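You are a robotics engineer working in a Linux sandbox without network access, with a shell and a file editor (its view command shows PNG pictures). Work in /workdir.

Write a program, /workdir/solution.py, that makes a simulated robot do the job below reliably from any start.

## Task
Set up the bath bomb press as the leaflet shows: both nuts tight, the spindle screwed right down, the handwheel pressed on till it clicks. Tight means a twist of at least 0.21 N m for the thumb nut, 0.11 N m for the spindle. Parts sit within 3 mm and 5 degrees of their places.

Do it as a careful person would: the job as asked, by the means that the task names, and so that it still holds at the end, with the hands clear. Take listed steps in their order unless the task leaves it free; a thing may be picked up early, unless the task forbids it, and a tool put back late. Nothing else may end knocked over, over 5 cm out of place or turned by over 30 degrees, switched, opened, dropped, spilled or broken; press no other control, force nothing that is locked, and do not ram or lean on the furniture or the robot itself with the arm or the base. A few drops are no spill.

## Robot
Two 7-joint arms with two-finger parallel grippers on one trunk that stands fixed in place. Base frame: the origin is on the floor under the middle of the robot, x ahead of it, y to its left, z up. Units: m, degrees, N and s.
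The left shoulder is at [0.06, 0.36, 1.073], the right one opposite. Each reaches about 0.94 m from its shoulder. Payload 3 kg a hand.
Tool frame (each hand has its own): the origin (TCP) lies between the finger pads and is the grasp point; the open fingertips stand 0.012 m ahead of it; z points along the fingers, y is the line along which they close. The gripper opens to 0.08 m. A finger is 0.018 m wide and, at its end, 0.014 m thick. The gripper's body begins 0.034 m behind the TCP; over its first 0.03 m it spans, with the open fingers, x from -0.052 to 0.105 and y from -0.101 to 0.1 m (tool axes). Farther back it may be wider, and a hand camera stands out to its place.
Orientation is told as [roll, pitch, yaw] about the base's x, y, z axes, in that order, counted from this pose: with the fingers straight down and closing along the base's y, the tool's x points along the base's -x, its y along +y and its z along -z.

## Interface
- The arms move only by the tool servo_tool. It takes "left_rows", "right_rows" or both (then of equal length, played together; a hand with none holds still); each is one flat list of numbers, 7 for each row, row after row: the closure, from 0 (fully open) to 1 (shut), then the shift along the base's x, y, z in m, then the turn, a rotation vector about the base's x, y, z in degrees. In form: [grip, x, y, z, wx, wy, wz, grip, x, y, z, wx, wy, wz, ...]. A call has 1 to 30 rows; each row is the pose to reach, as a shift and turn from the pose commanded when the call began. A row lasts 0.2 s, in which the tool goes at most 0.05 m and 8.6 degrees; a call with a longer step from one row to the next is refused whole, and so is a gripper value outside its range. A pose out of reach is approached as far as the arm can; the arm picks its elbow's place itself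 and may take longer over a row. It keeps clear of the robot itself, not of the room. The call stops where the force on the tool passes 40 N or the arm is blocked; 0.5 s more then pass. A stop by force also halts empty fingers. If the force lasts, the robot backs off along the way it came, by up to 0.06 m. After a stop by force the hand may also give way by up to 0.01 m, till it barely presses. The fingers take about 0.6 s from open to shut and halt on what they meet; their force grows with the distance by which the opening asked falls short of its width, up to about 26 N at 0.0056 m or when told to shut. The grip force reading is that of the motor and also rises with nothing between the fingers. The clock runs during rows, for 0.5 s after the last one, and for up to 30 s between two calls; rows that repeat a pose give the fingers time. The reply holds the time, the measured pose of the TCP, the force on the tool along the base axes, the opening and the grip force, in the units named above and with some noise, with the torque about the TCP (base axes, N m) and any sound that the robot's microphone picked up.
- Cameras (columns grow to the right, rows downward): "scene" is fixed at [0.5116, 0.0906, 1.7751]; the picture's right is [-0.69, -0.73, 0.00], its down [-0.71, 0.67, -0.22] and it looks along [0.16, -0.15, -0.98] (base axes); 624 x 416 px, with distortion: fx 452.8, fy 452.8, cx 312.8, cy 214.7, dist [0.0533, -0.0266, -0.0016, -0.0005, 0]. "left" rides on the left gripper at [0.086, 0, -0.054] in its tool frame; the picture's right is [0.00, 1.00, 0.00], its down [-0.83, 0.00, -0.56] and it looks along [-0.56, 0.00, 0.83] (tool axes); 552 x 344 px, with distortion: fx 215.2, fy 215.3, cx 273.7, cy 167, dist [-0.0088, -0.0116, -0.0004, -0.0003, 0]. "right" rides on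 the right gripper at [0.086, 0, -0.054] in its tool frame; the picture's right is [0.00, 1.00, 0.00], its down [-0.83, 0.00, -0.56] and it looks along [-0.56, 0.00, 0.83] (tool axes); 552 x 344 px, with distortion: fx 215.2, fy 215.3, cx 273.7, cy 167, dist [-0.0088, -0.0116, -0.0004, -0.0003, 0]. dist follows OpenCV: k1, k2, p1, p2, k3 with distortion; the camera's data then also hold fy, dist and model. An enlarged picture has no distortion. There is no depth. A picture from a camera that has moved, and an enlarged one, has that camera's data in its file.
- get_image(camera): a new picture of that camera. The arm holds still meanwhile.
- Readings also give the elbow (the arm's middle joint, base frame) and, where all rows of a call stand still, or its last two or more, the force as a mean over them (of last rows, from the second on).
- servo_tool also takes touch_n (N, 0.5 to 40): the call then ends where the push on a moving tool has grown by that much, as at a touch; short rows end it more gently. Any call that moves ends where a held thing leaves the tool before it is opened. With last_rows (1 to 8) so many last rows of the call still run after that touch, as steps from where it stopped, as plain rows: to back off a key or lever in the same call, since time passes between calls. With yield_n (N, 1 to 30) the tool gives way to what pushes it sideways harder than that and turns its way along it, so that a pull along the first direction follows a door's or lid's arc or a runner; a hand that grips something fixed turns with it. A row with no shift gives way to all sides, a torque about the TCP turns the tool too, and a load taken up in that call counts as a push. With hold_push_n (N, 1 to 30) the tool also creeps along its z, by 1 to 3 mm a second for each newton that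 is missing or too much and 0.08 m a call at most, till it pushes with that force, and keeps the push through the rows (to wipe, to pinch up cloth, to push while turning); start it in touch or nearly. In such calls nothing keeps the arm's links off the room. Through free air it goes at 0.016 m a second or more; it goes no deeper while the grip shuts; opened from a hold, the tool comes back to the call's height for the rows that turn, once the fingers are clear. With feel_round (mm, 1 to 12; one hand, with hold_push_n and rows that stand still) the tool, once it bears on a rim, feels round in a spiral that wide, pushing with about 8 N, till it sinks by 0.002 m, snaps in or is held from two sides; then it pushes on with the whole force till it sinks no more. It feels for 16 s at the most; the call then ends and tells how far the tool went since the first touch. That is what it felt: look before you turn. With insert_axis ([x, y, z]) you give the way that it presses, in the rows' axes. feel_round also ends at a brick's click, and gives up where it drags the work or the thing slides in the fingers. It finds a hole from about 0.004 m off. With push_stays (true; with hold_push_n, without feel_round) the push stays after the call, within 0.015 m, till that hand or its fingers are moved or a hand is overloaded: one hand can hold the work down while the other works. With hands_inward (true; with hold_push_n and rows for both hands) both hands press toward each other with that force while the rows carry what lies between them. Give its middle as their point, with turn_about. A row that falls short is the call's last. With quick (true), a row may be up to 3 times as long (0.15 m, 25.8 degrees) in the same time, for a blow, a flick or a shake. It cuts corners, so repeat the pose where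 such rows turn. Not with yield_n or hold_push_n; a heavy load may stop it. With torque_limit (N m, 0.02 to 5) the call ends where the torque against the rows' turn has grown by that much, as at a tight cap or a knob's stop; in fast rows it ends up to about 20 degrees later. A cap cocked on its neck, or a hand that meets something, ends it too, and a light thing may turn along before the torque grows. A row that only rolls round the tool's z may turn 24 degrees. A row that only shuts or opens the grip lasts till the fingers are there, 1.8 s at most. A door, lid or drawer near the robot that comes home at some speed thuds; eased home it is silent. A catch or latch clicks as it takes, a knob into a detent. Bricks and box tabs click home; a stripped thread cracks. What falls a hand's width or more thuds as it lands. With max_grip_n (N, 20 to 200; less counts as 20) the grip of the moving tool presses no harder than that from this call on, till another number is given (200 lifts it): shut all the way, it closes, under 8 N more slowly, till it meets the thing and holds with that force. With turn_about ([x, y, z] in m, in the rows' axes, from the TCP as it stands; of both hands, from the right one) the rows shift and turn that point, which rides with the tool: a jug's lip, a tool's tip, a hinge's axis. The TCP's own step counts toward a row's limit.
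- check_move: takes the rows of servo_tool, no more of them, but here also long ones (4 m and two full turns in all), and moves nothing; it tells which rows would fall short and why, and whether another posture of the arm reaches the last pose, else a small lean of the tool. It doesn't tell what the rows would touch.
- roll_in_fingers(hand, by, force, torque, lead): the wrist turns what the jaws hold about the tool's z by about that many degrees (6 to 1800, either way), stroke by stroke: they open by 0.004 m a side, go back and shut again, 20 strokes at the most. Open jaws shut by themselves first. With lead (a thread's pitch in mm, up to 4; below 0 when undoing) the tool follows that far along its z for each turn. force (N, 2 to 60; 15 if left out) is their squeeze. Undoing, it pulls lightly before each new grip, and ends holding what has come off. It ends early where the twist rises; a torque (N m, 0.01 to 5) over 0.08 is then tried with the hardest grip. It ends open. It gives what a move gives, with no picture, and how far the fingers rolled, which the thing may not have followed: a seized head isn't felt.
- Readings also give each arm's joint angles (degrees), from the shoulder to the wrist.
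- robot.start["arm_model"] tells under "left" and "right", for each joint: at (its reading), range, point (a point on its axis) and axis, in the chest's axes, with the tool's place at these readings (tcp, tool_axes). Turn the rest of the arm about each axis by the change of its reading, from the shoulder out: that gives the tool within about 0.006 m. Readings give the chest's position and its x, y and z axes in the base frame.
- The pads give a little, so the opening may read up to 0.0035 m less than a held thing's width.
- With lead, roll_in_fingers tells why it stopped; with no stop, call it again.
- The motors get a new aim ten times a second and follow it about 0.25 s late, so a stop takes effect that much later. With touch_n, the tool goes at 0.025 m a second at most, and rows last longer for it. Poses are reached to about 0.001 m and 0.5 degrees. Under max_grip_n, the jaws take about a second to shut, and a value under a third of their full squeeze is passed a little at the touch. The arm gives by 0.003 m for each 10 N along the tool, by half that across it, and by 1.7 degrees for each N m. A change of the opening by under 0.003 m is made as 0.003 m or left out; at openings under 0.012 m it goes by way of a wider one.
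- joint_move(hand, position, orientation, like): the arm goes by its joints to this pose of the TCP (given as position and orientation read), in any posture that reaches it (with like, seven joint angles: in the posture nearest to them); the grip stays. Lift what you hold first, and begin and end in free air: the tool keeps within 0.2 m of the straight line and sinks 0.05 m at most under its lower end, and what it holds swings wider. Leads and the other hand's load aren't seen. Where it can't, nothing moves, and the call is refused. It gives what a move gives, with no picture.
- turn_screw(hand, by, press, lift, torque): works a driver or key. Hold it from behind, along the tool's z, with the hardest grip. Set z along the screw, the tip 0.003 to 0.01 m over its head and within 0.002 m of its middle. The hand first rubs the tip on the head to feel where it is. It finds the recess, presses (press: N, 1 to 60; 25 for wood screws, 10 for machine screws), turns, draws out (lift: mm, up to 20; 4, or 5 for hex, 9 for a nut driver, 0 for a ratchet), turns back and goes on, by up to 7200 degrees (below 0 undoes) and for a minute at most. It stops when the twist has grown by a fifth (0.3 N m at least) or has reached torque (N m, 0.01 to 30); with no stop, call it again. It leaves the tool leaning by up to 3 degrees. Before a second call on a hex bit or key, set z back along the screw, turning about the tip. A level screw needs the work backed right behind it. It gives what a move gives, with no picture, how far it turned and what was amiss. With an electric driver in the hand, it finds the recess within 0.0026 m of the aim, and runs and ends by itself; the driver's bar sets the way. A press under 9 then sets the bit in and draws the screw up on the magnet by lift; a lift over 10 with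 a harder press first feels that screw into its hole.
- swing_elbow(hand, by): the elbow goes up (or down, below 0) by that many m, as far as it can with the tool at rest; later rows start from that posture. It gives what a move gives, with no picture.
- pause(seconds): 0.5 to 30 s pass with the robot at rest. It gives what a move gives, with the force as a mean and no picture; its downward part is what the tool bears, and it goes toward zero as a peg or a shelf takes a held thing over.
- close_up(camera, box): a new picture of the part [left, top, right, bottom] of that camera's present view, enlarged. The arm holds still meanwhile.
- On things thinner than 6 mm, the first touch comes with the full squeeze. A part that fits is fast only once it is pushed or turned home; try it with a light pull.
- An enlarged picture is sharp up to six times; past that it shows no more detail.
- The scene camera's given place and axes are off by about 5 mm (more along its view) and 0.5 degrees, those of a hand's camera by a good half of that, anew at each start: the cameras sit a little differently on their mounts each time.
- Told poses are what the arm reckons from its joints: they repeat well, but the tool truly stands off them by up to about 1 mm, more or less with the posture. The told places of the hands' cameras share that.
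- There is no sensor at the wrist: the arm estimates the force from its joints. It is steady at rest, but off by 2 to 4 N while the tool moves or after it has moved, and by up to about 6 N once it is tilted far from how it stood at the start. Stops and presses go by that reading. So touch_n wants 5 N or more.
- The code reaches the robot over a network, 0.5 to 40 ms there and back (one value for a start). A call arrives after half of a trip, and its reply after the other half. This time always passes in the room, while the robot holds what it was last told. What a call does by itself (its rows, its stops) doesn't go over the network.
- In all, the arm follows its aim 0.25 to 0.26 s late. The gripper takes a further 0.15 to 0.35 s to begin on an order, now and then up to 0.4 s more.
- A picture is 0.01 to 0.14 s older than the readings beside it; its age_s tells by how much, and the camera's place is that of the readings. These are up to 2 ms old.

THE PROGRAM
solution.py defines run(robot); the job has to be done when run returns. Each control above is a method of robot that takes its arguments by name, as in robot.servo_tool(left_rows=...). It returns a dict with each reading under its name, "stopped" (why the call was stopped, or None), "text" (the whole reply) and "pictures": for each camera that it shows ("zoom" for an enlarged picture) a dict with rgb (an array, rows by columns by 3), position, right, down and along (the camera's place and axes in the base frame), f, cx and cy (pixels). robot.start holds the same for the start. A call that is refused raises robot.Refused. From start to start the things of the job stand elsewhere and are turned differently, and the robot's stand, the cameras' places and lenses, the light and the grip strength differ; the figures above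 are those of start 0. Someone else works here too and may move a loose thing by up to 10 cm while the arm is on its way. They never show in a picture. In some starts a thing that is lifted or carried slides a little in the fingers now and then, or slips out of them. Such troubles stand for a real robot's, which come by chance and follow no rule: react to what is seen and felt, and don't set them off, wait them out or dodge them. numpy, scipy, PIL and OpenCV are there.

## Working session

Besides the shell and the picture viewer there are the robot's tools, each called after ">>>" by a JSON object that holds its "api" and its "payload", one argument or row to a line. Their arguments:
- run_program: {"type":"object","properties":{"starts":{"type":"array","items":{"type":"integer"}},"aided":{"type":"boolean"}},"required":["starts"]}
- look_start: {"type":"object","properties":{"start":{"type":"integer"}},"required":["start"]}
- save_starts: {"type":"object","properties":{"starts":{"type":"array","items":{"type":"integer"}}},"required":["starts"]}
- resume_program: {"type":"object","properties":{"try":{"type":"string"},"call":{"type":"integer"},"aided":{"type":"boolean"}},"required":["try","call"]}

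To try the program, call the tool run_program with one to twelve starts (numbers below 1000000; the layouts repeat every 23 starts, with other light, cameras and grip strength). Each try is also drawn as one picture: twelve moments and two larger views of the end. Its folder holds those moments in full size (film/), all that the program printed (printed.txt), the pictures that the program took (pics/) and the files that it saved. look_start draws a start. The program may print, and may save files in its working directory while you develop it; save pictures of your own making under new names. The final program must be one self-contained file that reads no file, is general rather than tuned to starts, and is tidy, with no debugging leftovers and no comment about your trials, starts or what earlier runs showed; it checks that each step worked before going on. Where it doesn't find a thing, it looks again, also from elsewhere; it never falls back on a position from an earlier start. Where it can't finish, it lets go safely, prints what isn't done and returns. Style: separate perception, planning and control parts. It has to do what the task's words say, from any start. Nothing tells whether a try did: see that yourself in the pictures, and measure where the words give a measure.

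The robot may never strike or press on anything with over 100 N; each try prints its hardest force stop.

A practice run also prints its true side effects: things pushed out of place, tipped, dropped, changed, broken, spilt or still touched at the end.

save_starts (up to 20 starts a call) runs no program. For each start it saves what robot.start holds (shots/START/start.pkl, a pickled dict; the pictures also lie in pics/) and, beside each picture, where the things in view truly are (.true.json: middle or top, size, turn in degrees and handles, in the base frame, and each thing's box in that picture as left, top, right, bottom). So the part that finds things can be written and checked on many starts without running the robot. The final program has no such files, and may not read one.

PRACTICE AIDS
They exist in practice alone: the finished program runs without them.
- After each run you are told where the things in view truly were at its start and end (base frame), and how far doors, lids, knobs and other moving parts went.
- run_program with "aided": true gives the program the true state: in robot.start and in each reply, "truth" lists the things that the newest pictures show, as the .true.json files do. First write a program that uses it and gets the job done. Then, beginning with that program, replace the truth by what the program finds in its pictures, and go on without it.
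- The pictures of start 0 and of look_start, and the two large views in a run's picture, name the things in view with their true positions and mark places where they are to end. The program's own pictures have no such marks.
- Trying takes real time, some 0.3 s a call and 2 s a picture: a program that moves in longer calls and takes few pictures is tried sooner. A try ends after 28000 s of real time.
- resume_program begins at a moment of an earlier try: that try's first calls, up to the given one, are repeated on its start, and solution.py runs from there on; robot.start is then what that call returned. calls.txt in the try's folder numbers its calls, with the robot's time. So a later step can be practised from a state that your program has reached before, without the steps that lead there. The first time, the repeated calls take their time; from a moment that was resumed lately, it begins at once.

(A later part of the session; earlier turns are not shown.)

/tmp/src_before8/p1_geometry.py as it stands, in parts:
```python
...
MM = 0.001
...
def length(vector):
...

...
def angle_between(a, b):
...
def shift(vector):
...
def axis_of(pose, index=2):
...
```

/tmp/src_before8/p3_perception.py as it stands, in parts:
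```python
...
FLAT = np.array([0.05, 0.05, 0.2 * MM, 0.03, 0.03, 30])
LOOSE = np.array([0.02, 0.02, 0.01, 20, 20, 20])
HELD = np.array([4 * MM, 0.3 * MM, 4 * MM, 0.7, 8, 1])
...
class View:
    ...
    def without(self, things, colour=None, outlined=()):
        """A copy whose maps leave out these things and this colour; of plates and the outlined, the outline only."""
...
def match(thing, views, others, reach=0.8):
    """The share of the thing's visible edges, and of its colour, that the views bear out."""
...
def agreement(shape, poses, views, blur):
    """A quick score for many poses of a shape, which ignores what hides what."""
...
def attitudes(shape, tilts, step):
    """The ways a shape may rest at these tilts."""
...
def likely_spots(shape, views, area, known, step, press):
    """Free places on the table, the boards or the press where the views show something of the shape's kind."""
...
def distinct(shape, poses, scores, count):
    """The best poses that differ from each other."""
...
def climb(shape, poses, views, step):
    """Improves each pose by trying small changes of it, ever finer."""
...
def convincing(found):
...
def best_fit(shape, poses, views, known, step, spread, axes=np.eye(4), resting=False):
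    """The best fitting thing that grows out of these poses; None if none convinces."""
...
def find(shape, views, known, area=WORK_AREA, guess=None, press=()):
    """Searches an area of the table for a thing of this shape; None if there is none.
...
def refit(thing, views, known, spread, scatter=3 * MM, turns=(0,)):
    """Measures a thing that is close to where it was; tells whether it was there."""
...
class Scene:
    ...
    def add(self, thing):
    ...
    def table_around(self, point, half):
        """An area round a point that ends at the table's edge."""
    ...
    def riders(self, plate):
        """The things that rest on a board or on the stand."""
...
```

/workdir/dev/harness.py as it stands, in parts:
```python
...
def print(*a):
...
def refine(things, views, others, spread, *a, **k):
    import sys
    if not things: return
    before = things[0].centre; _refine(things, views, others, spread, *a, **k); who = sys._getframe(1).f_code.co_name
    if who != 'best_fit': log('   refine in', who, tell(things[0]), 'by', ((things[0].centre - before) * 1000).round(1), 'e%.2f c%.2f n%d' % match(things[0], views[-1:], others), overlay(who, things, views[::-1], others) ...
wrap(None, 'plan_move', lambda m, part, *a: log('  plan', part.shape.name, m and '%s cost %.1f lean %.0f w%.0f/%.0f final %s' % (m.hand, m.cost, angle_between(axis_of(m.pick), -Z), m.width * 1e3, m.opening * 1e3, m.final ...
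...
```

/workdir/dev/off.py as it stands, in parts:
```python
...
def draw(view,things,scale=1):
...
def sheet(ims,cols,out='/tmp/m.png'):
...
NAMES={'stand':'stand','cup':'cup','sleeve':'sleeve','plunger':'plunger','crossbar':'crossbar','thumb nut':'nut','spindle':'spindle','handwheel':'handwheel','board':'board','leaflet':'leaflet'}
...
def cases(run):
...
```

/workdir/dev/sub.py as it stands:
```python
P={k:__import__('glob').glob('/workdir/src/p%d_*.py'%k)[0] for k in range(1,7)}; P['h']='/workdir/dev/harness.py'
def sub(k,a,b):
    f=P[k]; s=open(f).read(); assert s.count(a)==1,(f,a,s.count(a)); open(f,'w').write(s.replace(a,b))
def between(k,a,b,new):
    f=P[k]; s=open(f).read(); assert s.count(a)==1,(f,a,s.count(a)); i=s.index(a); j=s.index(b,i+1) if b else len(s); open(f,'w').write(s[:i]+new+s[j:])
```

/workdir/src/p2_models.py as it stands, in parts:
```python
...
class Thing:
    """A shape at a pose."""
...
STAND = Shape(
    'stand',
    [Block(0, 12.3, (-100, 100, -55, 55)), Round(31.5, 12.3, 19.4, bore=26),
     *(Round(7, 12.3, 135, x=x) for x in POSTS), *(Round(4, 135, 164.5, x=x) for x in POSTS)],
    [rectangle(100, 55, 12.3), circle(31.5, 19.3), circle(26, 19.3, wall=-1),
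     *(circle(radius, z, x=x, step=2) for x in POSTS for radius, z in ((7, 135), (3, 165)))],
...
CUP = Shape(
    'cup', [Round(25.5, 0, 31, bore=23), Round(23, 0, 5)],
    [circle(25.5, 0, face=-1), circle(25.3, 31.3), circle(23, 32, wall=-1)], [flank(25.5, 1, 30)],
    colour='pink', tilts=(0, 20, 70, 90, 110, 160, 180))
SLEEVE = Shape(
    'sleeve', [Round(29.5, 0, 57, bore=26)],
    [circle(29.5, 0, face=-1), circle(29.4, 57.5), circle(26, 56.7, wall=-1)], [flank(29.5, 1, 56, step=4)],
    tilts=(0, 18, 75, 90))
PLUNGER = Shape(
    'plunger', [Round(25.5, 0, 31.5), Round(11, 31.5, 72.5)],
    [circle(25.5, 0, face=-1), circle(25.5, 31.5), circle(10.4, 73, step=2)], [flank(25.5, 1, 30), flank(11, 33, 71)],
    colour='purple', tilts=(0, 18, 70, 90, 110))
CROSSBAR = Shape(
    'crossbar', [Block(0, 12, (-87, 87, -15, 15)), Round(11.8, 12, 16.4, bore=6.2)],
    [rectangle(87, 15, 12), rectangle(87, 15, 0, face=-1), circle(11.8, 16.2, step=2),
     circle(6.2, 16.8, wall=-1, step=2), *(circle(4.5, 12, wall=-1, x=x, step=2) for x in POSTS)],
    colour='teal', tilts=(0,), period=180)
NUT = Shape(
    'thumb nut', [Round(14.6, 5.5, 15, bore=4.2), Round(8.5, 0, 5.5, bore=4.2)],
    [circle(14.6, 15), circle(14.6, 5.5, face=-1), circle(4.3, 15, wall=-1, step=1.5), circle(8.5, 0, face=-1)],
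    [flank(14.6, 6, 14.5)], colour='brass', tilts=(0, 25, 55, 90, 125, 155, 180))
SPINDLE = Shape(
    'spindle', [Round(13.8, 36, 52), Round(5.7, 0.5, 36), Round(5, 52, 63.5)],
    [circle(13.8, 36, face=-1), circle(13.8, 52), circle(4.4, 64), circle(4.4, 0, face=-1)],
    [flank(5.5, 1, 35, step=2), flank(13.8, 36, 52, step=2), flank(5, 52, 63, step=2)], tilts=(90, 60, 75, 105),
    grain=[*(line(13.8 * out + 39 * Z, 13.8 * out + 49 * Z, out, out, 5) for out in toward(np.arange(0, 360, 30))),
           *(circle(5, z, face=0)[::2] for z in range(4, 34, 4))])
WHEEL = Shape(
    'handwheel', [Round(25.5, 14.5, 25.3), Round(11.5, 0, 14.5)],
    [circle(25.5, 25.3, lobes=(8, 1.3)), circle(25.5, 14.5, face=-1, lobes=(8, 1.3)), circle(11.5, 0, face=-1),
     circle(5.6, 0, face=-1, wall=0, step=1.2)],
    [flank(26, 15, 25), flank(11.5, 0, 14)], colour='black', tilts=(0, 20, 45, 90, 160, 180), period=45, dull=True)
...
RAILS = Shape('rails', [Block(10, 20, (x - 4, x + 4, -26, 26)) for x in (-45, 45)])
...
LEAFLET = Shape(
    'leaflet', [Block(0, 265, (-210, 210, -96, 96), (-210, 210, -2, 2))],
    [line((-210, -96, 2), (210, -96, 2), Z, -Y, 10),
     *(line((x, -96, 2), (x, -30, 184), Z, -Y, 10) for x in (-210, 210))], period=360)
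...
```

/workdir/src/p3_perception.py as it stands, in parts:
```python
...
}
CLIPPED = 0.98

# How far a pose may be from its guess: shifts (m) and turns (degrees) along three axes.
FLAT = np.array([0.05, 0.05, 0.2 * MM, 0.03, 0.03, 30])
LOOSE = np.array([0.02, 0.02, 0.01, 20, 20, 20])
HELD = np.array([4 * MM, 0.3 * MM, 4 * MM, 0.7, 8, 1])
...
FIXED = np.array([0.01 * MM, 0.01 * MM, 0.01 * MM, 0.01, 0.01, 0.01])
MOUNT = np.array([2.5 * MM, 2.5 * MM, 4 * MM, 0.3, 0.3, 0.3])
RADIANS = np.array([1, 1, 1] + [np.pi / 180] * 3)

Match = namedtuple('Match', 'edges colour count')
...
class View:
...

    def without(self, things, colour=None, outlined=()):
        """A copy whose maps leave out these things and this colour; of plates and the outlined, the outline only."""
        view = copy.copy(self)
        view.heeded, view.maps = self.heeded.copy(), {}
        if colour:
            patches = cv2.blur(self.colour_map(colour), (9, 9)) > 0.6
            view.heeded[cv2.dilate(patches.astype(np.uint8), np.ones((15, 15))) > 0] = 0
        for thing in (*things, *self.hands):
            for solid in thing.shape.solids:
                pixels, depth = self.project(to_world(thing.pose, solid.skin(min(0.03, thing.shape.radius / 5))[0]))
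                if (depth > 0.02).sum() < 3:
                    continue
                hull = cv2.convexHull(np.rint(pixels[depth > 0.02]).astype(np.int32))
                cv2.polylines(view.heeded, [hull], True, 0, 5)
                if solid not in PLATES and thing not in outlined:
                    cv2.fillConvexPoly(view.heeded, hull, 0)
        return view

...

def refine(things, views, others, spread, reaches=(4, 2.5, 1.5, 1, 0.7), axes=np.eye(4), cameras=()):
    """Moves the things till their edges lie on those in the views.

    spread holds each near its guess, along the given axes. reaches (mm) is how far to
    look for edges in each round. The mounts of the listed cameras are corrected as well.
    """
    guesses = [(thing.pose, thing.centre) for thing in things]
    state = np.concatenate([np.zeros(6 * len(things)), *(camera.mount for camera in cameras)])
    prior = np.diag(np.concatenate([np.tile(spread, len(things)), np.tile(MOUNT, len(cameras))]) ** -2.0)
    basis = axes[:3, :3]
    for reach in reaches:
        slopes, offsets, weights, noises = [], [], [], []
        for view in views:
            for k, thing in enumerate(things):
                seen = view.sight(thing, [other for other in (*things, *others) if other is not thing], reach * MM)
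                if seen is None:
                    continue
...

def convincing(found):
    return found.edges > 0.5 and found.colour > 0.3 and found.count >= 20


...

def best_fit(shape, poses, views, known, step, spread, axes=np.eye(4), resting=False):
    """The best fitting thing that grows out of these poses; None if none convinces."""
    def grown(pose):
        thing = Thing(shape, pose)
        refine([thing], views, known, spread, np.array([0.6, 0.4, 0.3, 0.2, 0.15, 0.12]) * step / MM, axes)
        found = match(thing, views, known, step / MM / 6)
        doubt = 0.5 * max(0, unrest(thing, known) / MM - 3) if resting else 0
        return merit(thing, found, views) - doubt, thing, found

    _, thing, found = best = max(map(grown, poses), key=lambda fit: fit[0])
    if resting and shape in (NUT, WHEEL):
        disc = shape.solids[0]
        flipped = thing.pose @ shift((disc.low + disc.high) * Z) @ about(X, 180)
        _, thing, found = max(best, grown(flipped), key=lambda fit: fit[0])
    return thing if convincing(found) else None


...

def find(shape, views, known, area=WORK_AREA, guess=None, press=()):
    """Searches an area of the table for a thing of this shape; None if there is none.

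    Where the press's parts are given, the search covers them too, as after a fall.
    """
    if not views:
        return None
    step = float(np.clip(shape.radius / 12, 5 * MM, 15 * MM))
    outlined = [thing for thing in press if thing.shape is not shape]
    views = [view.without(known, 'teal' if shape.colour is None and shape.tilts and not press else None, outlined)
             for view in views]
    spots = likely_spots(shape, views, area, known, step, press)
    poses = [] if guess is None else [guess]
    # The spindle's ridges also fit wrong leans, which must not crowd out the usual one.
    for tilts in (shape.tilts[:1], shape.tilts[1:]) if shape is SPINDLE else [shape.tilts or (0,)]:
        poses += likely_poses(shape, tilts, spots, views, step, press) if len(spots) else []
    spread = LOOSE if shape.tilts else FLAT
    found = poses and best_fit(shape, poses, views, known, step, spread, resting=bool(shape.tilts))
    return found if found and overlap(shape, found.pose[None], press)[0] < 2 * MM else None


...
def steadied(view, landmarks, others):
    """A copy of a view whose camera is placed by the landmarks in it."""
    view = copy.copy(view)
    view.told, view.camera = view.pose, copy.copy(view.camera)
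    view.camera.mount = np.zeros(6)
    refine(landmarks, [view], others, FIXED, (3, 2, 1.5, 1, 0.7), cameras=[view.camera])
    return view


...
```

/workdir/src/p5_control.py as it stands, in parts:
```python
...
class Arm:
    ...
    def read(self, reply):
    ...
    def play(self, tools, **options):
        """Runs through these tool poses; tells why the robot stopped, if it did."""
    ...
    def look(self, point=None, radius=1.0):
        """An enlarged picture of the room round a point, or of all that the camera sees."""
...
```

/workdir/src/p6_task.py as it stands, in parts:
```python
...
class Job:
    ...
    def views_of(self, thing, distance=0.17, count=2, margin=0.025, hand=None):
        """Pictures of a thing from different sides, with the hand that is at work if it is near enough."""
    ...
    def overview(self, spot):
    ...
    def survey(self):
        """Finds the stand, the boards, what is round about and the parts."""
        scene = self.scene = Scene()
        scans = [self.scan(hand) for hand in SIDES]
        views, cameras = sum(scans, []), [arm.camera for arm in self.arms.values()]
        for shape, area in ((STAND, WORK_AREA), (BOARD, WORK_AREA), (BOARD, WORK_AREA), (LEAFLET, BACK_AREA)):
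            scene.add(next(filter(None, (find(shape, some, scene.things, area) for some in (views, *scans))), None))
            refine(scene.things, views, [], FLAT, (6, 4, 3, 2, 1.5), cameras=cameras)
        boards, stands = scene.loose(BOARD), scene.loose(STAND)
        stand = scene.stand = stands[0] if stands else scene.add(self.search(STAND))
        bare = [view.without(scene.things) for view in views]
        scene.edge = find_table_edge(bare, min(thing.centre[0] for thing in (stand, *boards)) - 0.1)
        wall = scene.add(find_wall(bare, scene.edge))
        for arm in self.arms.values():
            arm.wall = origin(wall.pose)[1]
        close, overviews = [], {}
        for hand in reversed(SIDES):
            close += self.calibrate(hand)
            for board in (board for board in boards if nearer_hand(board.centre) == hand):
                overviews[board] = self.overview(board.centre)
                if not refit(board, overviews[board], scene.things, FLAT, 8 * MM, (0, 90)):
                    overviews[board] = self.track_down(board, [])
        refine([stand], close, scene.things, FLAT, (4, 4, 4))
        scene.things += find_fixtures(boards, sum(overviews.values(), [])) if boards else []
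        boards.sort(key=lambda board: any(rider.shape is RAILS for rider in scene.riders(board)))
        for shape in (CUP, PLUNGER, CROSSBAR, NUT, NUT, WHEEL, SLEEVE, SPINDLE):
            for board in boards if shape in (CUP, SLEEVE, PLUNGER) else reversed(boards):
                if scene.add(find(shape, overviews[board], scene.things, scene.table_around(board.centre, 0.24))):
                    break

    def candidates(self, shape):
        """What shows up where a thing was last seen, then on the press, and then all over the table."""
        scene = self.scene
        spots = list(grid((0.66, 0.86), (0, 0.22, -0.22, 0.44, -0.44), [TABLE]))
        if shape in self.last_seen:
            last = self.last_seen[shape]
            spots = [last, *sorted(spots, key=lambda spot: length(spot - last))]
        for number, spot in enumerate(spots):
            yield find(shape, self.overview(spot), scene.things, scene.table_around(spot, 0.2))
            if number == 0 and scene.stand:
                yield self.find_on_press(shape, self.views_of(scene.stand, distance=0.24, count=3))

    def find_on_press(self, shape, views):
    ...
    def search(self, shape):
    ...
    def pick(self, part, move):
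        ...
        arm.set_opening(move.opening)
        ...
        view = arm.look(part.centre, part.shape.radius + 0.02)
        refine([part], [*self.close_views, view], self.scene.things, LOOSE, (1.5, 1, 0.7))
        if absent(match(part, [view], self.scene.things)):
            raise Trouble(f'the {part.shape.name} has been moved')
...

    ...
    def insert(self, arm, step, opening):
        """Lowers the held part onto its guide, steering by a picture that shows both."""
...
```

```bash
cd /workdir && cat > /tmp/f1.py <<'E'
exec(open('/workdir/dev/off.py').read())
for run,o in (('048_start34',68),('048_start36',110)):
    c=[c for c in cases(run) if c['o']==o][0]; V=c['V'](); shape=c['S']; known=c['K']; area=c['args'][0]
    T=[t for t in c['truth'] if t['name'].split()[-1]==shape.name][0]; tc=np.array(T['centre'])
    later=[k for k in cases(run) if k['kind']=='find' and k['shape']==shape.name and len(k['args'])>1][0]; true=later['args'][1]
    step=float(np.clip(shape.radius/12,5*MM,15*MM))
    W=[v.without(known,'teal' if shape.colour is None else None) for v in V]
    spots=likely_spots(shape,W,area,known,step,())
    print(run,len(spots),'nearest spot',length((spots-tc)[:,:2]).min(),spots[length((spots-tc)[:,:2]).argmin()],tc)
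    th=Thing(shape,true); print(' true agreement',agreement(shape,true[None],W,0.8*step),agreement(shape,true[None],W,0.21*step),match(th,W,known),[match(th,[v],known).edges for v in W])
    refine([th],W,known,LOOSE,(3,2,1.5,1,.7)); print(' refined',match(th,W,known),th.centre)
    ims=[draw(v,[th])*(0.5+0.5*v.heeded[...,None]) for v in W]; sheet([cv2.resize(i.astype(np.uint8),(552,344)) for i in ims],3,'/tmp/m%d.png'%o)
    for tilts in (shape.tilts[:1], shape.tilts[1:]) if shape is SPINDLE else [shape.tilts]:
        seeds=(shift(spots)[:,None]@attitudes(shape,tilts,step)).reshape(-1,4,4); sc=agreement(shape,seeds,W,0.8*step)
        d=distinct(shape,seeds,sc,14); s0=agreement(shape,d,W,0.8*step); cl,s=climb(shape,d,W,step)
        for a,b,x,y in zip(d,cl,s0,s): print('   %5.1f %3.0f %.2f -> %5.1f %3.0f %.2f'%(length(Thing(shape,a).centre-tc)*1e3,angle_between(axis_of(a),axis_of(true)),x,length(Thing(shape,b).centre-tc)*1e3,angle_between(axis_of(b),axis_of(true)),y))
        print()
Image.fromarray(np.vstack([np.array(Image.open('/tmp/m%d.png'%o)) for o in (68,110)])).save('/tmp/m.png')
E
python /tmp/f1.py
```

```text
048_start34 370 nearest spot 0.002318657961816576 [0.8938 0.1676 0.75  ] [0.896 0.167 0.782]
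 true agreement [0.4889] [0.4115] Match(edges=np.float64(0.5030271254665081), colour=np.float64(0.921776865829121), count=453) [np.float64(0.40037498302640306), np.float64(0.5232569130378408), np.float64(0.6074043372084705)]
 refined Match(edges=np.float64(0.5575736421186416), colour=np.float64(0.9190167566904655), count=451) [0.8972 0.1668 0.7833]
     7.4  19 0.49 ->   8.3  21 0.43
    21.9  93 0.48 ->  27.4  91 0.45
    24.1  36 0.44 ->  16.8  34 0.40
    19.5  60 0.39 ->  19.7  64 0.40
     7.8  53 0.40 ->   9.8  54 0.37
    23.8  91 0.39 ->  27.7  92 0.37
    25.0  98 0.39 ->  26.2  96 0.41
    10.6  19 0.38 ->  12.0  21 0.37
    28.9  83 0.38 ->  26.2  81 0.36
    27.6  95 0.38 ->  28.7  95 0.35
    29.3  93 0.37 ->  33.1  93 0.34
    11.9  16 0.36 ->   6.4  13 0.39
    22.7  37 0.35 ->  18.8  39 0.39
    19.8  63 0.35 ->  21.8  65 0.35

048_start36 114 nearest spot 0.003077831874090191 [ 0.9125 -0.2502  0.74  ] [ 0.91  -0.252  0.753]
 true agreement [0.1708] [0.1267] Match(edges=np.float64(0.4514647426879748), colour=1.0, count=326) [np.float64(0.44931029444263954), np.float64(0.41879211213384754), np.float64(0.4629002031352618)]
 refined Match(edges=np.float64(0.4771697414616792), colour=1.0, count=328) [ 0.9103 -0.2506  0.7526]
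     4.0  16 0.14 ->   2.5  11 0.14
   397.6 111 0.13 -> 395.8  98 0.10
    22.0 166 0.12 ->  20.8 164 0.12
     7.7 166 0.10 ->  10.7 164 0.10
    25.2 166 0.10 ->  22.6 168 0.11
     8.2  16 0.10 ->   2.1  15 0.13
   401.8 111 0.09 -> 394.8  99 0.10
   389.8  94 0.09 -> 385.8  93 0.10
   401.8  61 0.09 -> 403.3  74 0.08
     3.2 166 0.09 ->  11.2 166 0.09
   406.2 111 0.09 -> 407.2  98 0.09
   382.9  94 0.08 -> 379.8  96 0.08
    12.9  16 0.08 ->   5.0  17 0.15
    12.7 166 0.08 ->  10.3 165 0.10

    27.9 134 0.16 ->  23.9 128 0.13
     7.7  17 0.15 ->   2.8  12 0.11
    18.4 134 0.15 ->  17.7 127 0.13
   381.4  71 0.15 -> 378.0  69 0.11
    13.1 134 0.14 ->   9.4 132 0.12
   399.7 123 0.14 -> 399.9 118 0.09
     6.6  29 0.13 ->   5.2  27 0.10
   382.9 106 0.12 -> 388.0 115 0.09
   381.4 130 0.12 -> 381.9 133 0.08
    30.4 134 0.12 ->  24.7 131 0.12
    18.4 151 0.12 ->  16.6 145 0.10
   379.8 106 0.11 -> 392.3 113 0.09
   406.2 123 0.11 -> 411.0 126 0.07
    11.1  17 0.11 ->   7.6  21 0.10
```

View /tmp/m.png

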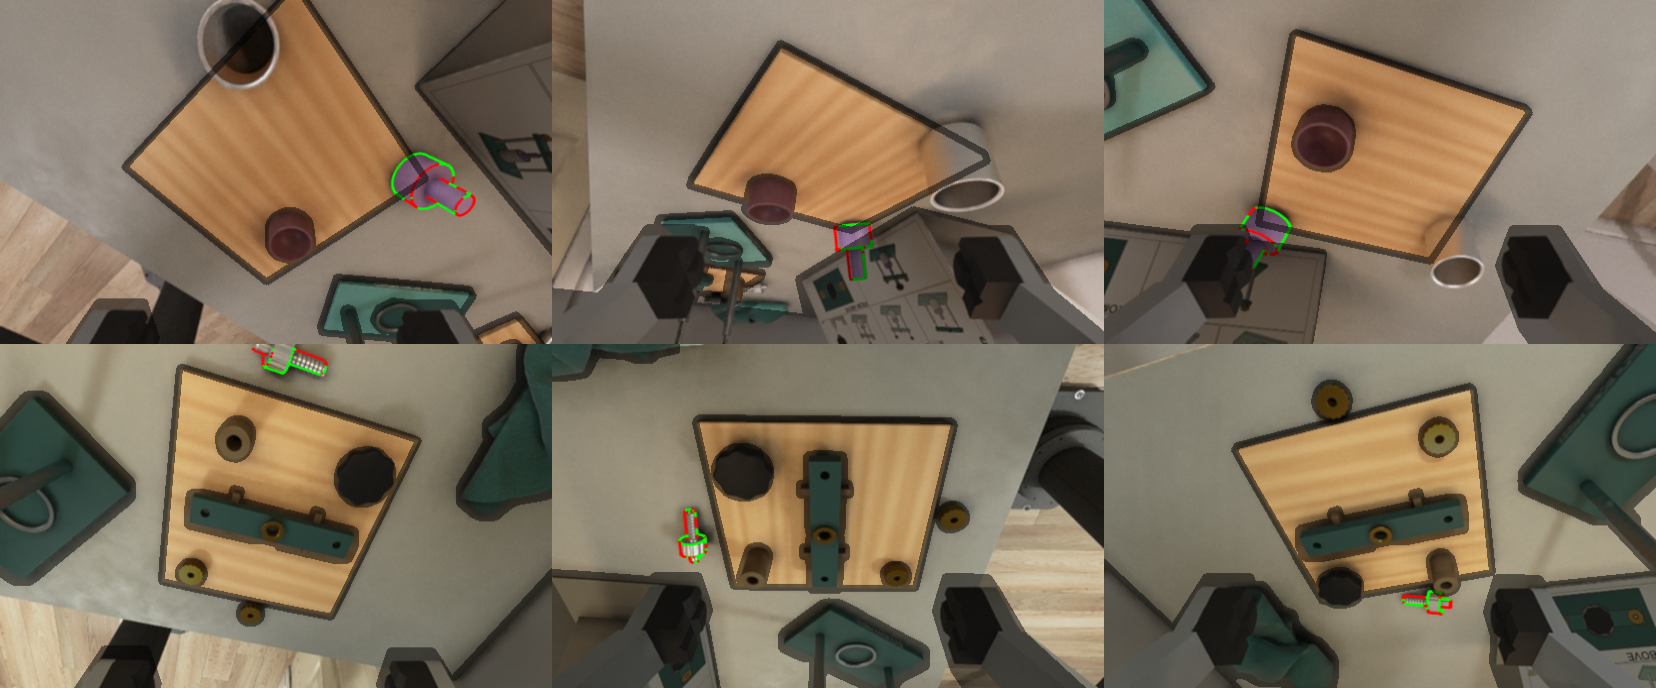

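```bash
cd /workdir && python - <<'E'
import sys; sys.path.insert(0,'dev')
from sub import *
sub(3,'''def convincing(found):
    return found.edges > 0.5 and''','''def convincing(found, least=SURE):
    return found.edges > least and''')
sub(3,'''CLIPPED = 0.98
''','''CLIPPED = 0.98

# The share of its edges that a thing has to show: to count as found, or to be worth a closer look.
SURE, STEEL_HINT, COLOURED_HINT = 0.5, 0.36, 0.22
''')
sub(3,"axes=np.eye(4), resting=False):","axes=np.eye(4), resting=False, least=SURE):")
sub(3,"    return thing if convincing(found) else None","    return thing if convincing(found, least) else None")
sub(3,"guess=None, press=()):","guess=None, press=(), hints=False):")
sub(3,'''    Where the press's parts are given, the search covers them too, as after a fall.
''','''    Where the press's parts are given, the search covers them too, as after a fall.
    With hints, a weak match is returned as well.
''')
sub(3,'''    found = poses and best_fit(shape, poses, views, known, step, spread, resting=bool(shape.tilts))
''','''    least = (COLOURED_HINT if shape.colour else STEEL_HINT) if hints else SURE
    found = poses and best_fit(shape, poses, views, known, step, spread, resting=bool(shape.tilts), least=least)
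''')
sub(6,'''            scene.add(next(filter(None, (find(shape, some, scene.things, area) for some in (views, *scans))), None))
''','''            finds = (find(shape, some, scene.things, area, hints=shape is LEAFLET) for some in (views, *scans))
            scene.add(next(filter(None, finds), None))
''')
between(6,"        boards.sort(key=lambda board: any(rider","    def candidates(self",'''        self.find_parts(overviews)

    def find_parts(self, overviews):
        """Finds each part in the pictures of the boards, or else by a search that begins at its likelier board."""
        scene, missing = self.scene, []
        boards = sorted(overviews, key=lambda board: any(rider.shape is RAILS for rider in scene.riders(board)))
        for shape in (CUP, PLUNGER, CROSSBAR, NUT, NUT, WHEEL, SLEEVE, SPINDLE):
            likely = boards if shape in (CUP, SLEEVE, PLUNGER) else boards[::-1]
            finds = (find(shape, overviews[board], scene.things, scene.table_around(board.centre, 0.24))
                     for board in likely)
            if not scene.add(next(filter(None, finds), None)):
                missing.append(shape)
                self.last_seen.update({shape: board.centre for board in likely[:1]})
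        for shape in missing:
            with contextlib.suppress(Trouble):
                self.search(shape)

''')
sub(6,'''            yield find(shape, self.overview(spot), scene.things, scene.table_around(spot, 0.2))
''','''            area = scene.table_around(spot, 0.2)
            yield find(shape, self.overview(spot), scene.things, area, hints=shape is not STAND)
''')
E
grep -n "def candidates" -A32 src/p6*.py
for s in cup sleeve plunger crossbar "thumb nut" spindle handwheel; do echo -n "$s: "; grep -h -B1 "  plan $s" runs/04[3-8]*/log.txt | grep "find  $s" | sed -E 's/.* e([0-9.]+) c.*/\1/' | sort -n | head -8 | tr '\n' ' '; echo -n " | refit "; grep -h "refit .* $s" runs/04[3-8]*/log.txt |  sed -E 's/.* e([0-9.]+) c.*/\1/' | sort -n | head -8 | tr '\n' ' '; echo; done
```

```text
127:    def candidates(self, shape):
128-        """What shows up where a thing was last seen, then on the press, and then all over the table."""
129-        scene = self.scene
130-        spots = list(grid((0.66, 0.86), (0, 0.22, -0.22, 0.44, -0.44), [TABLE]))
131-        if shape in self.last_seen:
132-            last = self.last_seen[shape]
133-            spots = [last, *sorted(spots, key=lambda spot: length(spot - last))]
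134-        for number, spot in enumerate(spots):
135-            area = scene.table_around(spot, 0.2)
136-            yield find(shape, self.overview(spot), scene.things, area, hints=shape is not STAND)
137-            if number == 0 and scene.stand:
138-                yield self.find_on_press(shape, self.views_of(scene.stand, distance=0.24, count=3))
139-
140-    def find_on_press(self, shape, views):
141-        return find(shape, views, self.scene.things, around(self.scene.stand.centre, 0.15), press=self.scene.press)
142-
143-    def search(self, shape):
144-        for thing in filter(None, self.candidates(shape)):
145-            if shape is STAND or self.inspect(self.scene.add(thing)):
146-                return thing
147-        raise Trouble(f'the {shape.name} is nowhere to be seen')
148-
149-    def inspect(self, part):
150-        """Measures a loose part from close by; forgets it if it is gone. Tells whether it was there."""
151-        scene = self.scene
152-        press = scene.press if nearest(part.centre[None], scene.press, 0.05) < 0.04 else ()
153-        self.close_views = self.views_of(part)
154-        found = find(part.shape, self.close_views, scene.others(part), around(part.centre, 0.04), part.pose, press)
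155-        if found:
156-            part.pose = found.pose
157-        else:
158-            self.lose(part)
159-        return bool(found)
cup: 0.64 0.69 0.73 0.77 0.78 0.78 0.79 0.80  | refit 0.67 0.79 0.82 0.82 0.84 0.84 0.85 0.85 
sleeve: 0.65 0.67 0.67 0.69 0.72 0.72 0.74 0.74  | refit 0.69 0.70 0.71 0.76 0.79 0.80 0.81 0.81 
plunger: 0.56 0.59 0.61 0.65 0.66 0.67 0.67 0.72  | refit 0.54 0.61 0.63 0.70 0.71 0.71 0.72 0.74 
crossbar: 0.85 0.85 0.86 0.86 0.86 0.86 0.86 0.87  | refit 0.59 0.65 0.67 0.69 0.71 0.71 0.71 0.72 
thumb nut: 0.77 0.80 0.80 0.80 0.81 0.82 0.82 0.82  | refit 0.68 0.77 0.78 0.79 0.79 0.79 0.81 0.82 
spindle: 0.60 0.61 0.62 0.63 0.63 0.64 0.66 0.67  | refit 0.65 0.67 0.68 0.74 0.74 0.74 0.74 0.75 
handwheel: 0.71 0.74 0.75 0.77 0.77 0.77 0.77 0.77  | refit 0.70 0.72 0.74 0.76 0.77 0.77 0.77 0.77 
```

```bash
cd /workdir && python - <<'E'
import sys; sys.path.insert(0,'dev')
from sub import *
between(6,"            area = scene.table_around(spot, 0.2)","    def find_on_press",'''            views, area = self.overview(spot), scene.table_around(spot, 0.2)
            if number == 0 and scene.stand:
                yield find(shape, views, scene.things, area)
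                yield self.find_on_press(shape, self.views_of(scene.stand, distance=0.24, count=3))
            yield find(shape, views, scene.things, area, hints=shape is not STAND)

''')
E
sed -n 36,102p src/p2_models.py; grep -E "(refit .*|find  )plunger" runs/04[3-8]*/log.txt | grep -E " e0\.(5|6[0-3])" | cut -c1-170
```

```text
class Shape:
    """What a kind of thing looks like and how much room it takes.

    tilts: the leans at which it may be found, the usual one first; None for things that always lie flat.
    period: the turn about z after which it looks the same; 0 for round things.
    dull: only its outline shows, not its creases.
    grain: ridges that help to spot it, though their exact places aren't known.
    """

    def __init__(self, name, solids, edges=(), flanks=(), colour=None, tilts=None, period=0, dull=False, grain=()):
        self.name, self.solids, self.colour = name, solids, colour
        self.tilts, self.period, self.dull = tilts, period, dull
        self.edges = np.vstack([np.zeros((0, 4, 3)), *edges])
        self.flanks = np.vstack([np.zeros((0, 4)), *flanks])
        every = max(1, (len(self.edges) + 2 * len(self.flanks)) // 80)
        self.rough = np.vstack([self.edges[::every], *grain]), self.flanks[::every]
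        corners = np.vstack([solid.skin(0.05)[0] for solid in solids])
        self.centre = (corners.min(0) + corners.max(0)) / 2
        self.radius = length(corners - self.centre).max()
        self.skin = np.vstack([solid.skin(max(6 * MM, self.radius / 10))[0] for solid in solids])
        self.body = solids[0].skin(self.radius / 3)

    def distance(self, points):
        return np.min([solid.distance(points) for solid in self.solids], 0)

    def outline(self, eyes, rough=False):
        """For each eye: the edge points, their tangents, and which of them face it."""
        edges, flanks = self.rough if rough else (self.edges, self.flanks)
        points, tangents, first, second = np.moveaxis(edges, 1, 0)
        facing = [eyes @ normals.T > dot(normals, points) for normals in (first, second)]
        facing = facing[0] ^ facing[1] if self.dull else facing[0] | facing[1]
        middles, radii = flanks[:, :3], flanks[:, 3:]
        level = (eyes[:, None] - middles) * (1, 1, 0)
        cosine = np.minimum(radii / (length(level)[..., None] + 1e-9), 1)
        near = middles + radii * cosine * unit(level)
        aside = radii * np.sqrt(1 - cosine ** 2) * np.cross(Z, unit(level))
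        points = np.concatenate([np.broadcast_to(points, (len(eyes), *points.shape)), near + aside, near - aside], 1)
        tangents = np.vstack([tangents, np.tile(Z, (2 * len(middles), 1))])
        return points, tangents, np.hstack([facing, np.ones((len(eyes), 2 * len(middles)), bool)])


class Thing:
    """A shape at a pose."""

    def __init__(self, shape, pose):
        self.shape, self.pose = shape, pose

    @property
    def centre(self):
        return to_world(self.pose, self.shape.centre)

    def distance(self, points):
        return self.shape.distance(to_local(self.pose, points))

    def hides(self, points, eye):
        points, eye = to_local(self.pose, points), to_local(self.pose, eye)
        ray = unit(eye - points)
        close = length(np.cross(self.shape.centre - points, ray)) < self.shape.radius
        hidden = np.zeros(len(points), bool)
        if close.any():
            hidden[close] = np.any([solid.hides(points[close], eye, 0.5 * MM) for solid in self.shape.solids], 0)
        return hidden


POSTS = (-72, 72)
runs/046_start32/log.txt:  295/ 375 #161    refit True plunger [ 0.7201 -0.002   0.8241] t2 ERR [ 1.1 -0.   1.1] t0 e0.63 c0.98 n259 o170
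runs/046_start33/log.txt:  276/ 305 #148    find  plunger [0.8663 0.1115 0.7861] t0 ERR [ 0.3  1.5 -0.9] t0 e0.61 c0.93 n345 o171
runs/046_start33/log.txt:  322/ 360 #174    refit True plunger [ 0.7182 -0.0737  0.8219] t1 ERR [-0.8 -1.7 -1.1] t0 e0.54 c0.95 n278 o184
runs/046_start33/log.txt:  344/ 378 #186    refit True plunger [ 0.7203 -0.0725  0.8218] t2 ERR [ 1.3 -0.5 -1.2] t0 e0.61 c1.00 n279 o206
runs/047_start47/log.txt:   93/  72 #72    find  plunger [0.8535 0.2639 0.7858] t1 ERR [-0.5 -0.1 -1.2] t0 e0.61 c0.96 n480 o62
runs/047_start47/log.txt:  258/ 200 #150    find  plunger [0.8554 0.2637 0.7849] t1 ERR [ 1.4 -0.3 -2.1] t0 e0.56 c1.00 n304 o171
runs/048_start34/log.txt:  364/ 296 #214    find  plunger [0.895  0.1665 0.7838] t20 ERR [-1.  -0.5  1.8] t19 e0.59 c0.94 n346 o204
runs/048_start47/log.txt:   97/  83 #76    find  plunger [0.8533 0.2648 0.7882] t1 ERR [-0.7  0.8  1.2] t0 e0.60 c0.93 n495 o68
```

```bash
cd /workdir && sed -n 119,122p src/p2_models.py; python -c "
from PIL import Image
import glob
fs=[glob.glob('runs/%s/o%03d*'%k)[0] for k in (('046_start33',184),('047_start47',171),('048_start34',204))]
ims=[Image.open(f).convert('RGB') for f in fs]; w,h=ims[0].size
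m=Image.new('RGB',(w,h*len(ims)))
for k,i in enumerate(ims): m.paste(i,(0,k*h))
m.save('/tmp/m.png')"; grep -v "in grown" runs/046_start33/log.txt | awk '/DONE 2/,/DONE 3/' | cut -c1-200
```

```text
PLUNGER = Shape(
    'plunger', [Round(25.5, 0, 31.5), Round(11, 31.5, 72.5)],
    [circle(25.5, 0, face=-1), circle(25.5, 31.5), circle(10.4, 73, step=2)], [flank(25.5, 1, 30), flank(11, 33, 71)],
    colour='purple', tilts=(0, 18, 70, 90, 110))
  265/ 294 #142 DONE 2
  276/ 305 #148    find  plunger [0.8663 0.1115 0.7861] t0 ERR [ 0.3  1.5 -0.9] t0 e0.61 c0.93 n345 o171
  276/ 305 #148   plan plunger left cost 1.9 lean 22 w22/32 final True
  282/ 310 #151    refine in pick plunger [0.8665 0.1116 0.7862] t0 ERR [ 0.5  1.6 -0.8] t0 by [0.2 0.  0.1] e0.64 c0.99 n171 o172 
  286/ 314 #153     take p [0.8655 0.1122 0.8123] lean 22.3 open 0.0220 bottom 9.9
  296/ 326 #157     creep touched False p [ 0.7197 -0.0697  0.8948] lean 22.5 open 0.0220 bottom 92.5 short [-0.1 -0.4 -0.4]
  296/ 326 #158    refine in measure_grip sleeve [ 0.7204 -0.0705  0.787 ] t3 ERR [ 2.4 -1.5 -2. ] t0 by [ 0.6 -0.8  0. ] e0.63 c1.00 n113 o173 
  296/ 327 #158    gauge None e0.49 c0.99 n170 False o178
  300/ 332 #162      . servo_tool {'touch_n': 8} stopped in row 4 (left hand): force changed by as much as was asked; cp now lies on the row's line, as far along as the tool got
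  300/ 332 #162     creep touched True p [ 0.721  -0.0706  0.8799] lean 22.6 open 0.0220 bottom 77.6 short [ -0.8  -0.3 -34.5]
  306/ 345 #163      . servo_tool {'hold_push_n': 10, 'insert_axis': [0, 0, -1], 'feel_round': 3} the left tool went since the first touch: [-0.0024, -0.001, -0.0319] | stopped in row 15 (left hand): 
  306/ 345 #163     push p [ 0.7185 -0.0716  0.848 ] lean 21.7 open 0.0220 bottom 45.6
  322/ 360 #174    refit True plunger [ 0.7182 -0.0737  0.8219] t1 ERR [-0.8 -1.7 -1.1] t0 e0.54 c0.95 n278 o184
  322/ 360 #174   sits False [ 5.0108 -0.318   0.755 ]
  322/ 360 #174 PRINT Trouble: the plunger is not on its guide.
  337/ 372 #182    refit True stand [ 0.7193 -0.0695  0.8225] t0 ERR [1.3 0.5 0.5] t0 e0.65 c0.77 n642 o200
  337/ 372 #182   find_stand fitted 2
  344/ 378 #186    refit True plunger [ 0.7203 -0.0725  0.8218] t2 ERR [ 1.3 -0.5 -1.2] t0 e0.61 c1.00 n279 o206
  344/ 378 #186   sits True [ 4.1184 -0.4859  1.5224]
  344/ 378 #186 DONE 3
```

View /tmp/m.png

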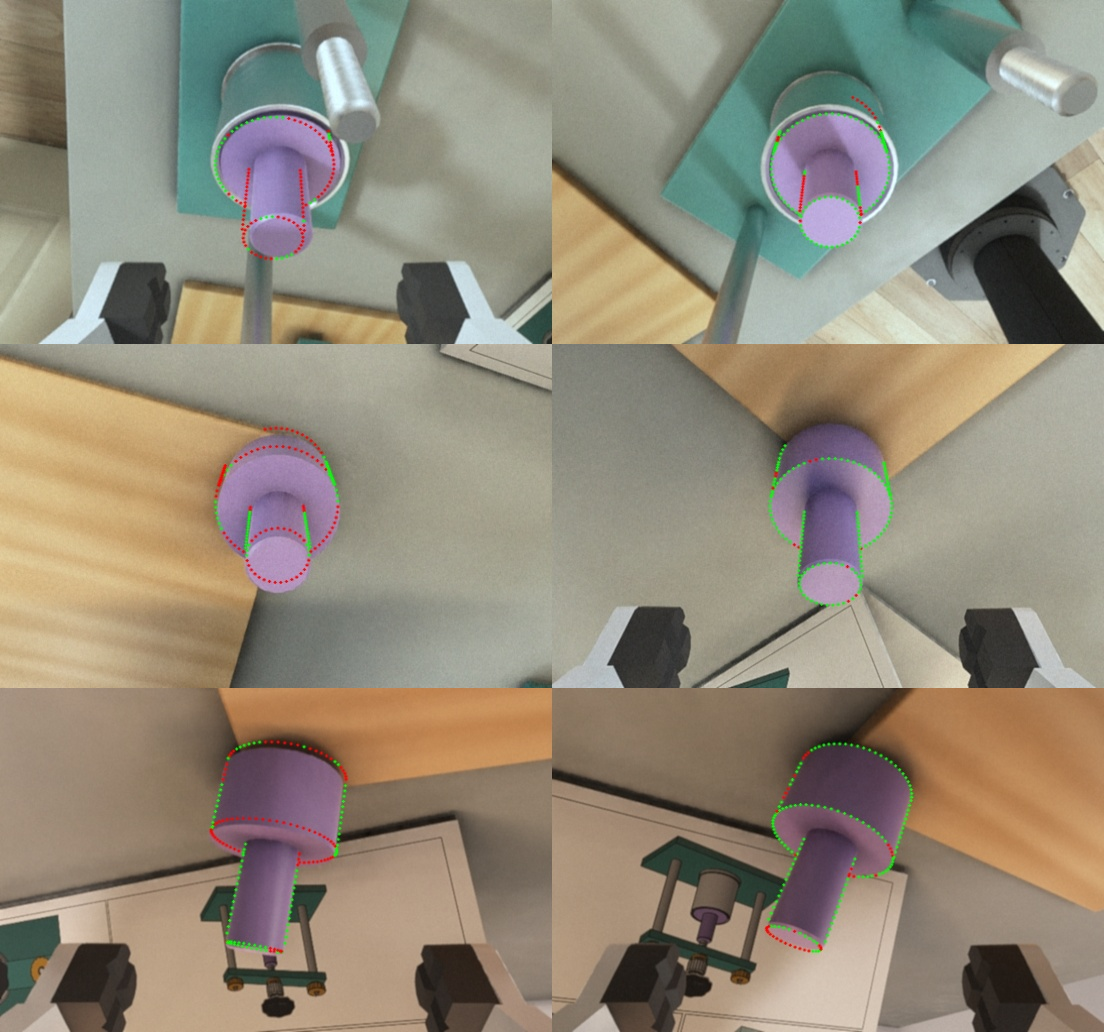

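```bash
cd /workdir && cat > /tmp/f2.py <<'E'
import sys; A=sys.argv[1:]
exec(open('/workdir/dev/off.py').read())
import builtins
SURE=0.0; find.__defaults__; _cv=convincing
def convincing(found,least=0): return found.count>=20 and found.colour>0.3
M0=MOUNT
for run in A:
  for c in cases(run):
    if c['kind']=='gauge' or c['shape'] in('leaflet','board','holder'): continue
    if c['kind']=='find' and len(c['views'])>3: continue
    V=c['V'](); shape=c['S']; K=c['K']
    if c['kind']=='find':
        a=c['args']; th=find(shape,V,K,*a[:2])
    else:
        th=Thing(shape,c['pose']); th=th if refit(th,V,K,*c['args']) else None
    if not th: continue
    T=[t for t in c['truth'] if t['name'].split()[-1]==NAMES[shape.name]]
    def er():
        if not T: return 999,0
        t=min(T,key=lambda t:length(np.array(t['centre'])-th.centre)); return length((th.centre-t['centre'])*1e3+[0,0,.6]),abs(angle_between(axis_of(th.pose),Z)-t['tilt'])
    e0,d0=match(th,V,K).edges,er()
    W=[]
    for v in V:
        v=copy.copy(v); v.told,v.camera=v.pose,copy.copy(v.camera); v.camera.mount=np.zeros(6); W.append(v)
    MOUNT=np.array([.6*MM]*3+[.1]*3)
    refine([th],W,K,LOOSE if shape.tilts else FLAT,(2,1.5,1,0.7),cameras=[v.camera for v in W]); MOUNT=M0
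    print(run,c['o'],c['kind'],len(V),shape.name.replace(' ',''),'%.2f %.1f %.1f'%(e0,*d0),'%.2f %.1f %.1f'%(match(th,W,K).edges,*er()),flush=True)
E
(timeout 570 python /tmp/f2.py 046_start33 047_start47 048_start34 046_start32 > /tmp/a.txt 2>&1 &  timeout 570 python /tmp/f2.py 047_start54 048_start36 048_start26 048_start35 > /tmp/b.txt 2>&1; wait); cat /tmp/a.txt /tmp/b.txt > /tmp/c.txt; python - <<'E'
import numpy as np
R=[l.split() for l in open('/tmp/c.txt')]
print(len(R),[r for r in R if len(r)!=11][:5]); R=[r for r in R if len(r)==11]
for s in sorted({r[4] for r in R}):
  for n in '23':
    a=np.array([list(map(float,r[5:])) for r in R if r[4]==s and r[3]==n]).reshape(-1,6); t=a[(a[:,1]<6)&(a[:,2]<10)]; f=a[~((a[:,1]<6)&(a[:,2]<10))]
    if len(t): print('%-10s'%s,n,'true n%d'%len(t),'e min %.2f->%.2f mean %.2f->%.2f  d rms %.2f->%.2f max %.1f->%.1f tilt %.2f->%.2f'%(t[:,0].min(),t[:,3].min(),t[:,0].mean(),t[:,3].mean(),np.sqrt((t[:,1]**2).mean()),np.sqrt((t[:,4]**2).mean()),t[:,1].max(),t[:,4].max(),t[:,2].mean(),t[:,5].mean()))
    if len(f): print('      false',' '.join('%.2f>%.2f(%.0f)'%(x[0],x[3],x[1]) for x in f[np.argsort(-f[:,3])][:12]))
E
```

```text
272 []
crossbar   2 true n16 e min 0.71->0.75 mean 0.80->0.81  d rms 1.39->1.27 max 2.6->2.2 tilt 0.56->0.44
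crossbar   3 true n8 e min 0.74->0.84 mean 0.82->0.87  d rms 1.36->1.20 max 2.2->2.0 tilt 0.56->0.39
cup        2 true n16 e min 0.63->0.72 mean 0.81->0.86  d rms 1.85->1.67 max 4.3->3.9 tilt 0.92->0.47
cup        3 true n8 e min 0.64->0.65 mean 0.72->0.75  d rms 1.69->1.55 max 3.1->2.6 tilt 0.77->0.71
handwheel  2 true n21 e min 0.74->0.77 mean 0.79->0.82  d rms 1.50->1.85 max 4.7->5.0 tilt 2.40->1.96
handwheel  3 true n7 e min 0.77->0.84 mean 0.82->0.86  d rms 0.90->1.06 max 2.0->2.2 tilt 1.89->1.67
      false 0.64>0.70(2)
plunger    2 true n17 e min 0.53->0.67 mean 0.69->0.75  d rms 1.58->1.22 max 3.0->2.5 tilt 0.58->0.42
plunger    3 true n8 e min 0.61->0.67 mean 0.70->0.73  d rms 1.97->1.94 max 4.8->4.3 tilt 0.41->0.38
      false 0.36>0.37(39) 0.35>0.36(10) 0.33>0.32(31) 0.29>0.30(45) 0.27>0.27(71) 0.26>0.25(25) 0.20>0.21(32)
sleeve     2 true n16 e min 0.64->0.74 mean 0.77->0.82  d rms 1.41->1.32 max 3.3->3.3 tilt 0.58->0.31
      false 0.42>0.42(468) 0.37>0.37(626)
sleeve     3 true n8 e min 0.64->0.66 mean 0.71->0.74  d rms 1.41->1.34 max 3.6->3.4 tilt 0.60->0.46
      false 0.54>0.53(469) 0.43>0.43(518) 0.53>0.42(588) 0.41>0.41(636) 0.37>0.38(318) 0.37>0.37(399) 0.32>0.33(125) 0.31>0.32(283) 0.31>0.31(787)
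spindle    2 true n31 e min 0.63->0.67 mean 0.73->0.74  d rms 1.66->1.67 max 3.0->3.5 tilt 0.55->0.33
spindle    3 true n8 e min 0.46->0.50 mean 0.61->0.62  d rms 1.88->1.82 max 2.7->2.7 tilt 2.98->2.31
      false 0.52>0.54(16) 0.34>0.35(562) 0.31>0.31(682) 0.30>0.29(238) 0.28>0.28(430) 0.27>0.28(372) 0.27>0.27(879) 0.28>0.27(688) 0.26>0.27(587) 0.25>0.25(433)
stand      2 true n20 e min 0.61->0.64 mean 0.75->0.77  d rms 1.28->1.22 max 2.2->2.0 tilt 0.00->0.00
thumbnut   2 true n36 e min 0.78->0.82 mean 0.84->0.86  d rms 1.36->1.27 max 2.5->2.4 tilt 1.55->1.31
thumbnut   3 true n16 e min 0.68->0.73 mean 0.76->0.79  d rms 1.61->1.46 max 2.6->2.3 tilt 2.57->2.47
```

```bash
cd /workdir && grep handwheel /tmp/c.txt | awk '$7>2 || $10>2 || $8>4 || $11>4'; grep -h -A1 "refit True handwheel" runs/04[4-8]*/log.txt | grep sits | sed -E 's/.*sits//' | awk '{print}' | tr '\n' ';' | cut -c1-3000
```

```text
046_start33 335 find 2 handwheel 0.79 2.2 1.8 0.85 2.6 1.3
048_start34 327 find 2 handwheel 0.78 2.0 2.6 0.79 2.5 2.0
046_start32 87 find 3 handwheel 0.81 2.0 2.0 0.86 2.2 2.2
046_start32 318 find 2 handwheel 0.74 4.7 0.7 0.82 5.0 0.9
048_start35 91 find 3 handwheel 0.64 1.5 12.8 0.70 1.1 10.2
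 True [0.4695 1.4017 2.4608]; True [ 0.6598 -0.0687  2.7566]; True [0.5909 0.7744 2.585 ]; True [ 0.7304 -0.3983  2.7529]; True [1.0263 0.518  2.4114]; True [ 1.0156 -0.4038  2.3069]; True [0.7251 0.6602 3.1574]; True [0.4546 0.0093 2.6195]; True [ 0.5155 -0.3436  2.5514]; True [ 1.1299 -1.7013  3.2033]; True [0.4851 0.2045 2.4365]; True [ 0.9403 -1.0972  3.5452]; True [0.8089 0.6954 2.7925]; True [ 0.94   -0.4595  2.7804]; True [0.1758 0.7102 2.349 ]; True [ 0.4395 -0.3986  2.1754]; True [0.8726 0.9384 1.7238]; True [ 0.847  -0.9328  2.3657]; True [0.639  0.853  1.2544]; True [ 1.5689 -0.7956  3.0071]; True [0.4604 0.691  2.1113]; True [ 0.8078 -0.202   2.7624]; True [0.3928 1.593  1.6412]; True [0.4043 0.0922 1.8028]; True [2.2821 1.2139 2.1783]; True [2.2985 0.0404 2.6792]; True [0.5332 1.5263 2.2105]; True [ 0.7291 -0.2848  2.2197]; True [1.3321 0.9175 3.7701]; True [ 1.2923 -0.2331  3.1735]; True [0.2876 1.7192 1.6164]; True [0.5642 0.2295 2.2095]; True [0.2264 0.8095 2.2329]; True [ 0.1399 -0.0964  2.3348]; True [0.9098 0.8868 3.0055]; True [ 1.0601 -0.4139  2.7832]; True [0.7095 0.7942 2.659 ]; True [0.1703 0.7829 2.9   ]; True [0.7681 0.7554 2.446 ]; True [ 0.2932 -0.1743  2.279 ]; True [0.6396 1.1081 2.7029]; True [0.3439 0.1467 2.8797]; True [2.3857 0.3299 3.4129]; True [2.1643 0.3041 2.6443]; True [1.0577 0.9772 2.7208]; True [ 1.3308 -0.4815  2.849 ];
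```

```bash
cd /workdir && python - <<'E'
import sys; sys.path.insert(0,'dev')
from sub import *
sub(3,'''MOUNT = np.array([2.5 * MM, 2.5 * MM, 4 * MM, 0.3, 0.3, 0.3])
''','''MOUNT = np.array([2.5 * MM, 2.5 * MM, 4 * MM, 0.3, 0.3, 0.3])
ARM_PLAY = np.array([0.6 * MM, 0.6 * MM, 0.6 * MM, 0.1, 0.1, 0.1])
''')
sub(3,"axes=np.eye(4), cameras=()):","axes=np.eye(4), cameras=(), play=MOUNT):")
sub(3,"The mounts of the listed cameras are corrected as well.","The listed cameras are corrected as well, within their play.")
sub(3,"np.tile(MOUNT, len(cameras))","np.tile(play, len(cameras))")
sub(3,'''    def without(self, things, colour=None, outlined=()):
''','''    def detached(self):
        """A copy with a camera of its own, which can be corrected for this view alone."""
        view = copy.copy(self)
        view.told, view.camera = self.pose, copy.copy(self.camera)
        view.camera.mount = np.zeros(6)
        return view

    def without(self, things, colour=None, outlined=()):
''')
sub(3,'''    view = copy.copy(view)
    view.told, view.camera = view.pose, copy.copy(view.camera)
    view.camera.mount = np.zeros(6)
''','''    view = view.detached()
''')
sub(3,'''    return thing if convincing(found, least) else None''','''    if spread is not HELD:
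        views = [view.detached() for view in views]
        refine([thing], views, known, spread, reaches[1:], cameras=[view.camera for view in views], play=ARM_PLAY)
        found = match(thing, views, known, step / MM / 6)
    return thing if convincing(found, least) else None''')
sub(3,'''    def grown(pose):
        thing = Thing(shape, pose)
        refine([thing], views, known, spread, np.array([0.6, 0.4, 0.3, 0.2, 0.15, 0.12]) * step / MM, axes)
''','''    reaches = np.array([0.6, 0.4, 0.3, 0.2, 0.15, 0.12]) * step / MM

    def grown(pose):
        thing = Thing(shape, pose)
        refine([thing], views, known, spread, reaches, axes)
''')
sub(6,'''        refine([part], [*self.close_views, view], self.scene.things, LOOSE, (1.5, 1, 0.7))
''','''        earlier = [view.detached() for view in self.close_views]
        refine([part], [*earlier, view], self.scene.things, LOOSE, (2, 1.5, 1, 0.7),
               cameras=[view.camera for view in earlier], play=ARM_PLAY)
''')
sub(6,'''        refine([stand], close, scene.things, FLAT, (4, 4, 4))
''','''        refit(stand, close, scene.things, FLAT)
''')
sub('h',"if who != 'best_fit':","if who not in ('best_fit', 'grown'):")
E
grep -h -B3 "DONE [567]" runs/04[56]*/log.txt | grep sits | sed -E 's/.*\[//;s/\]//' | awk '{print $1,$2,$3}' | sort -n -k2 | awk 'NR<4{print} {a[NR]=$0} END{for(i=NR-4;i<=NR;i++)print a[i]}'; ./build
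```

```text
0.3862 -0.6912 1.0675
3.2158 -0.6468 1.2304
1.677 -0.5655 0.8389
0.7103 0.6532 0.6315
0.7325 0.8313 0.2137
0.4821 0.8497 2.0794
3.1009 0.9881 1.3341
0.1755 1.1509 0.0964
```

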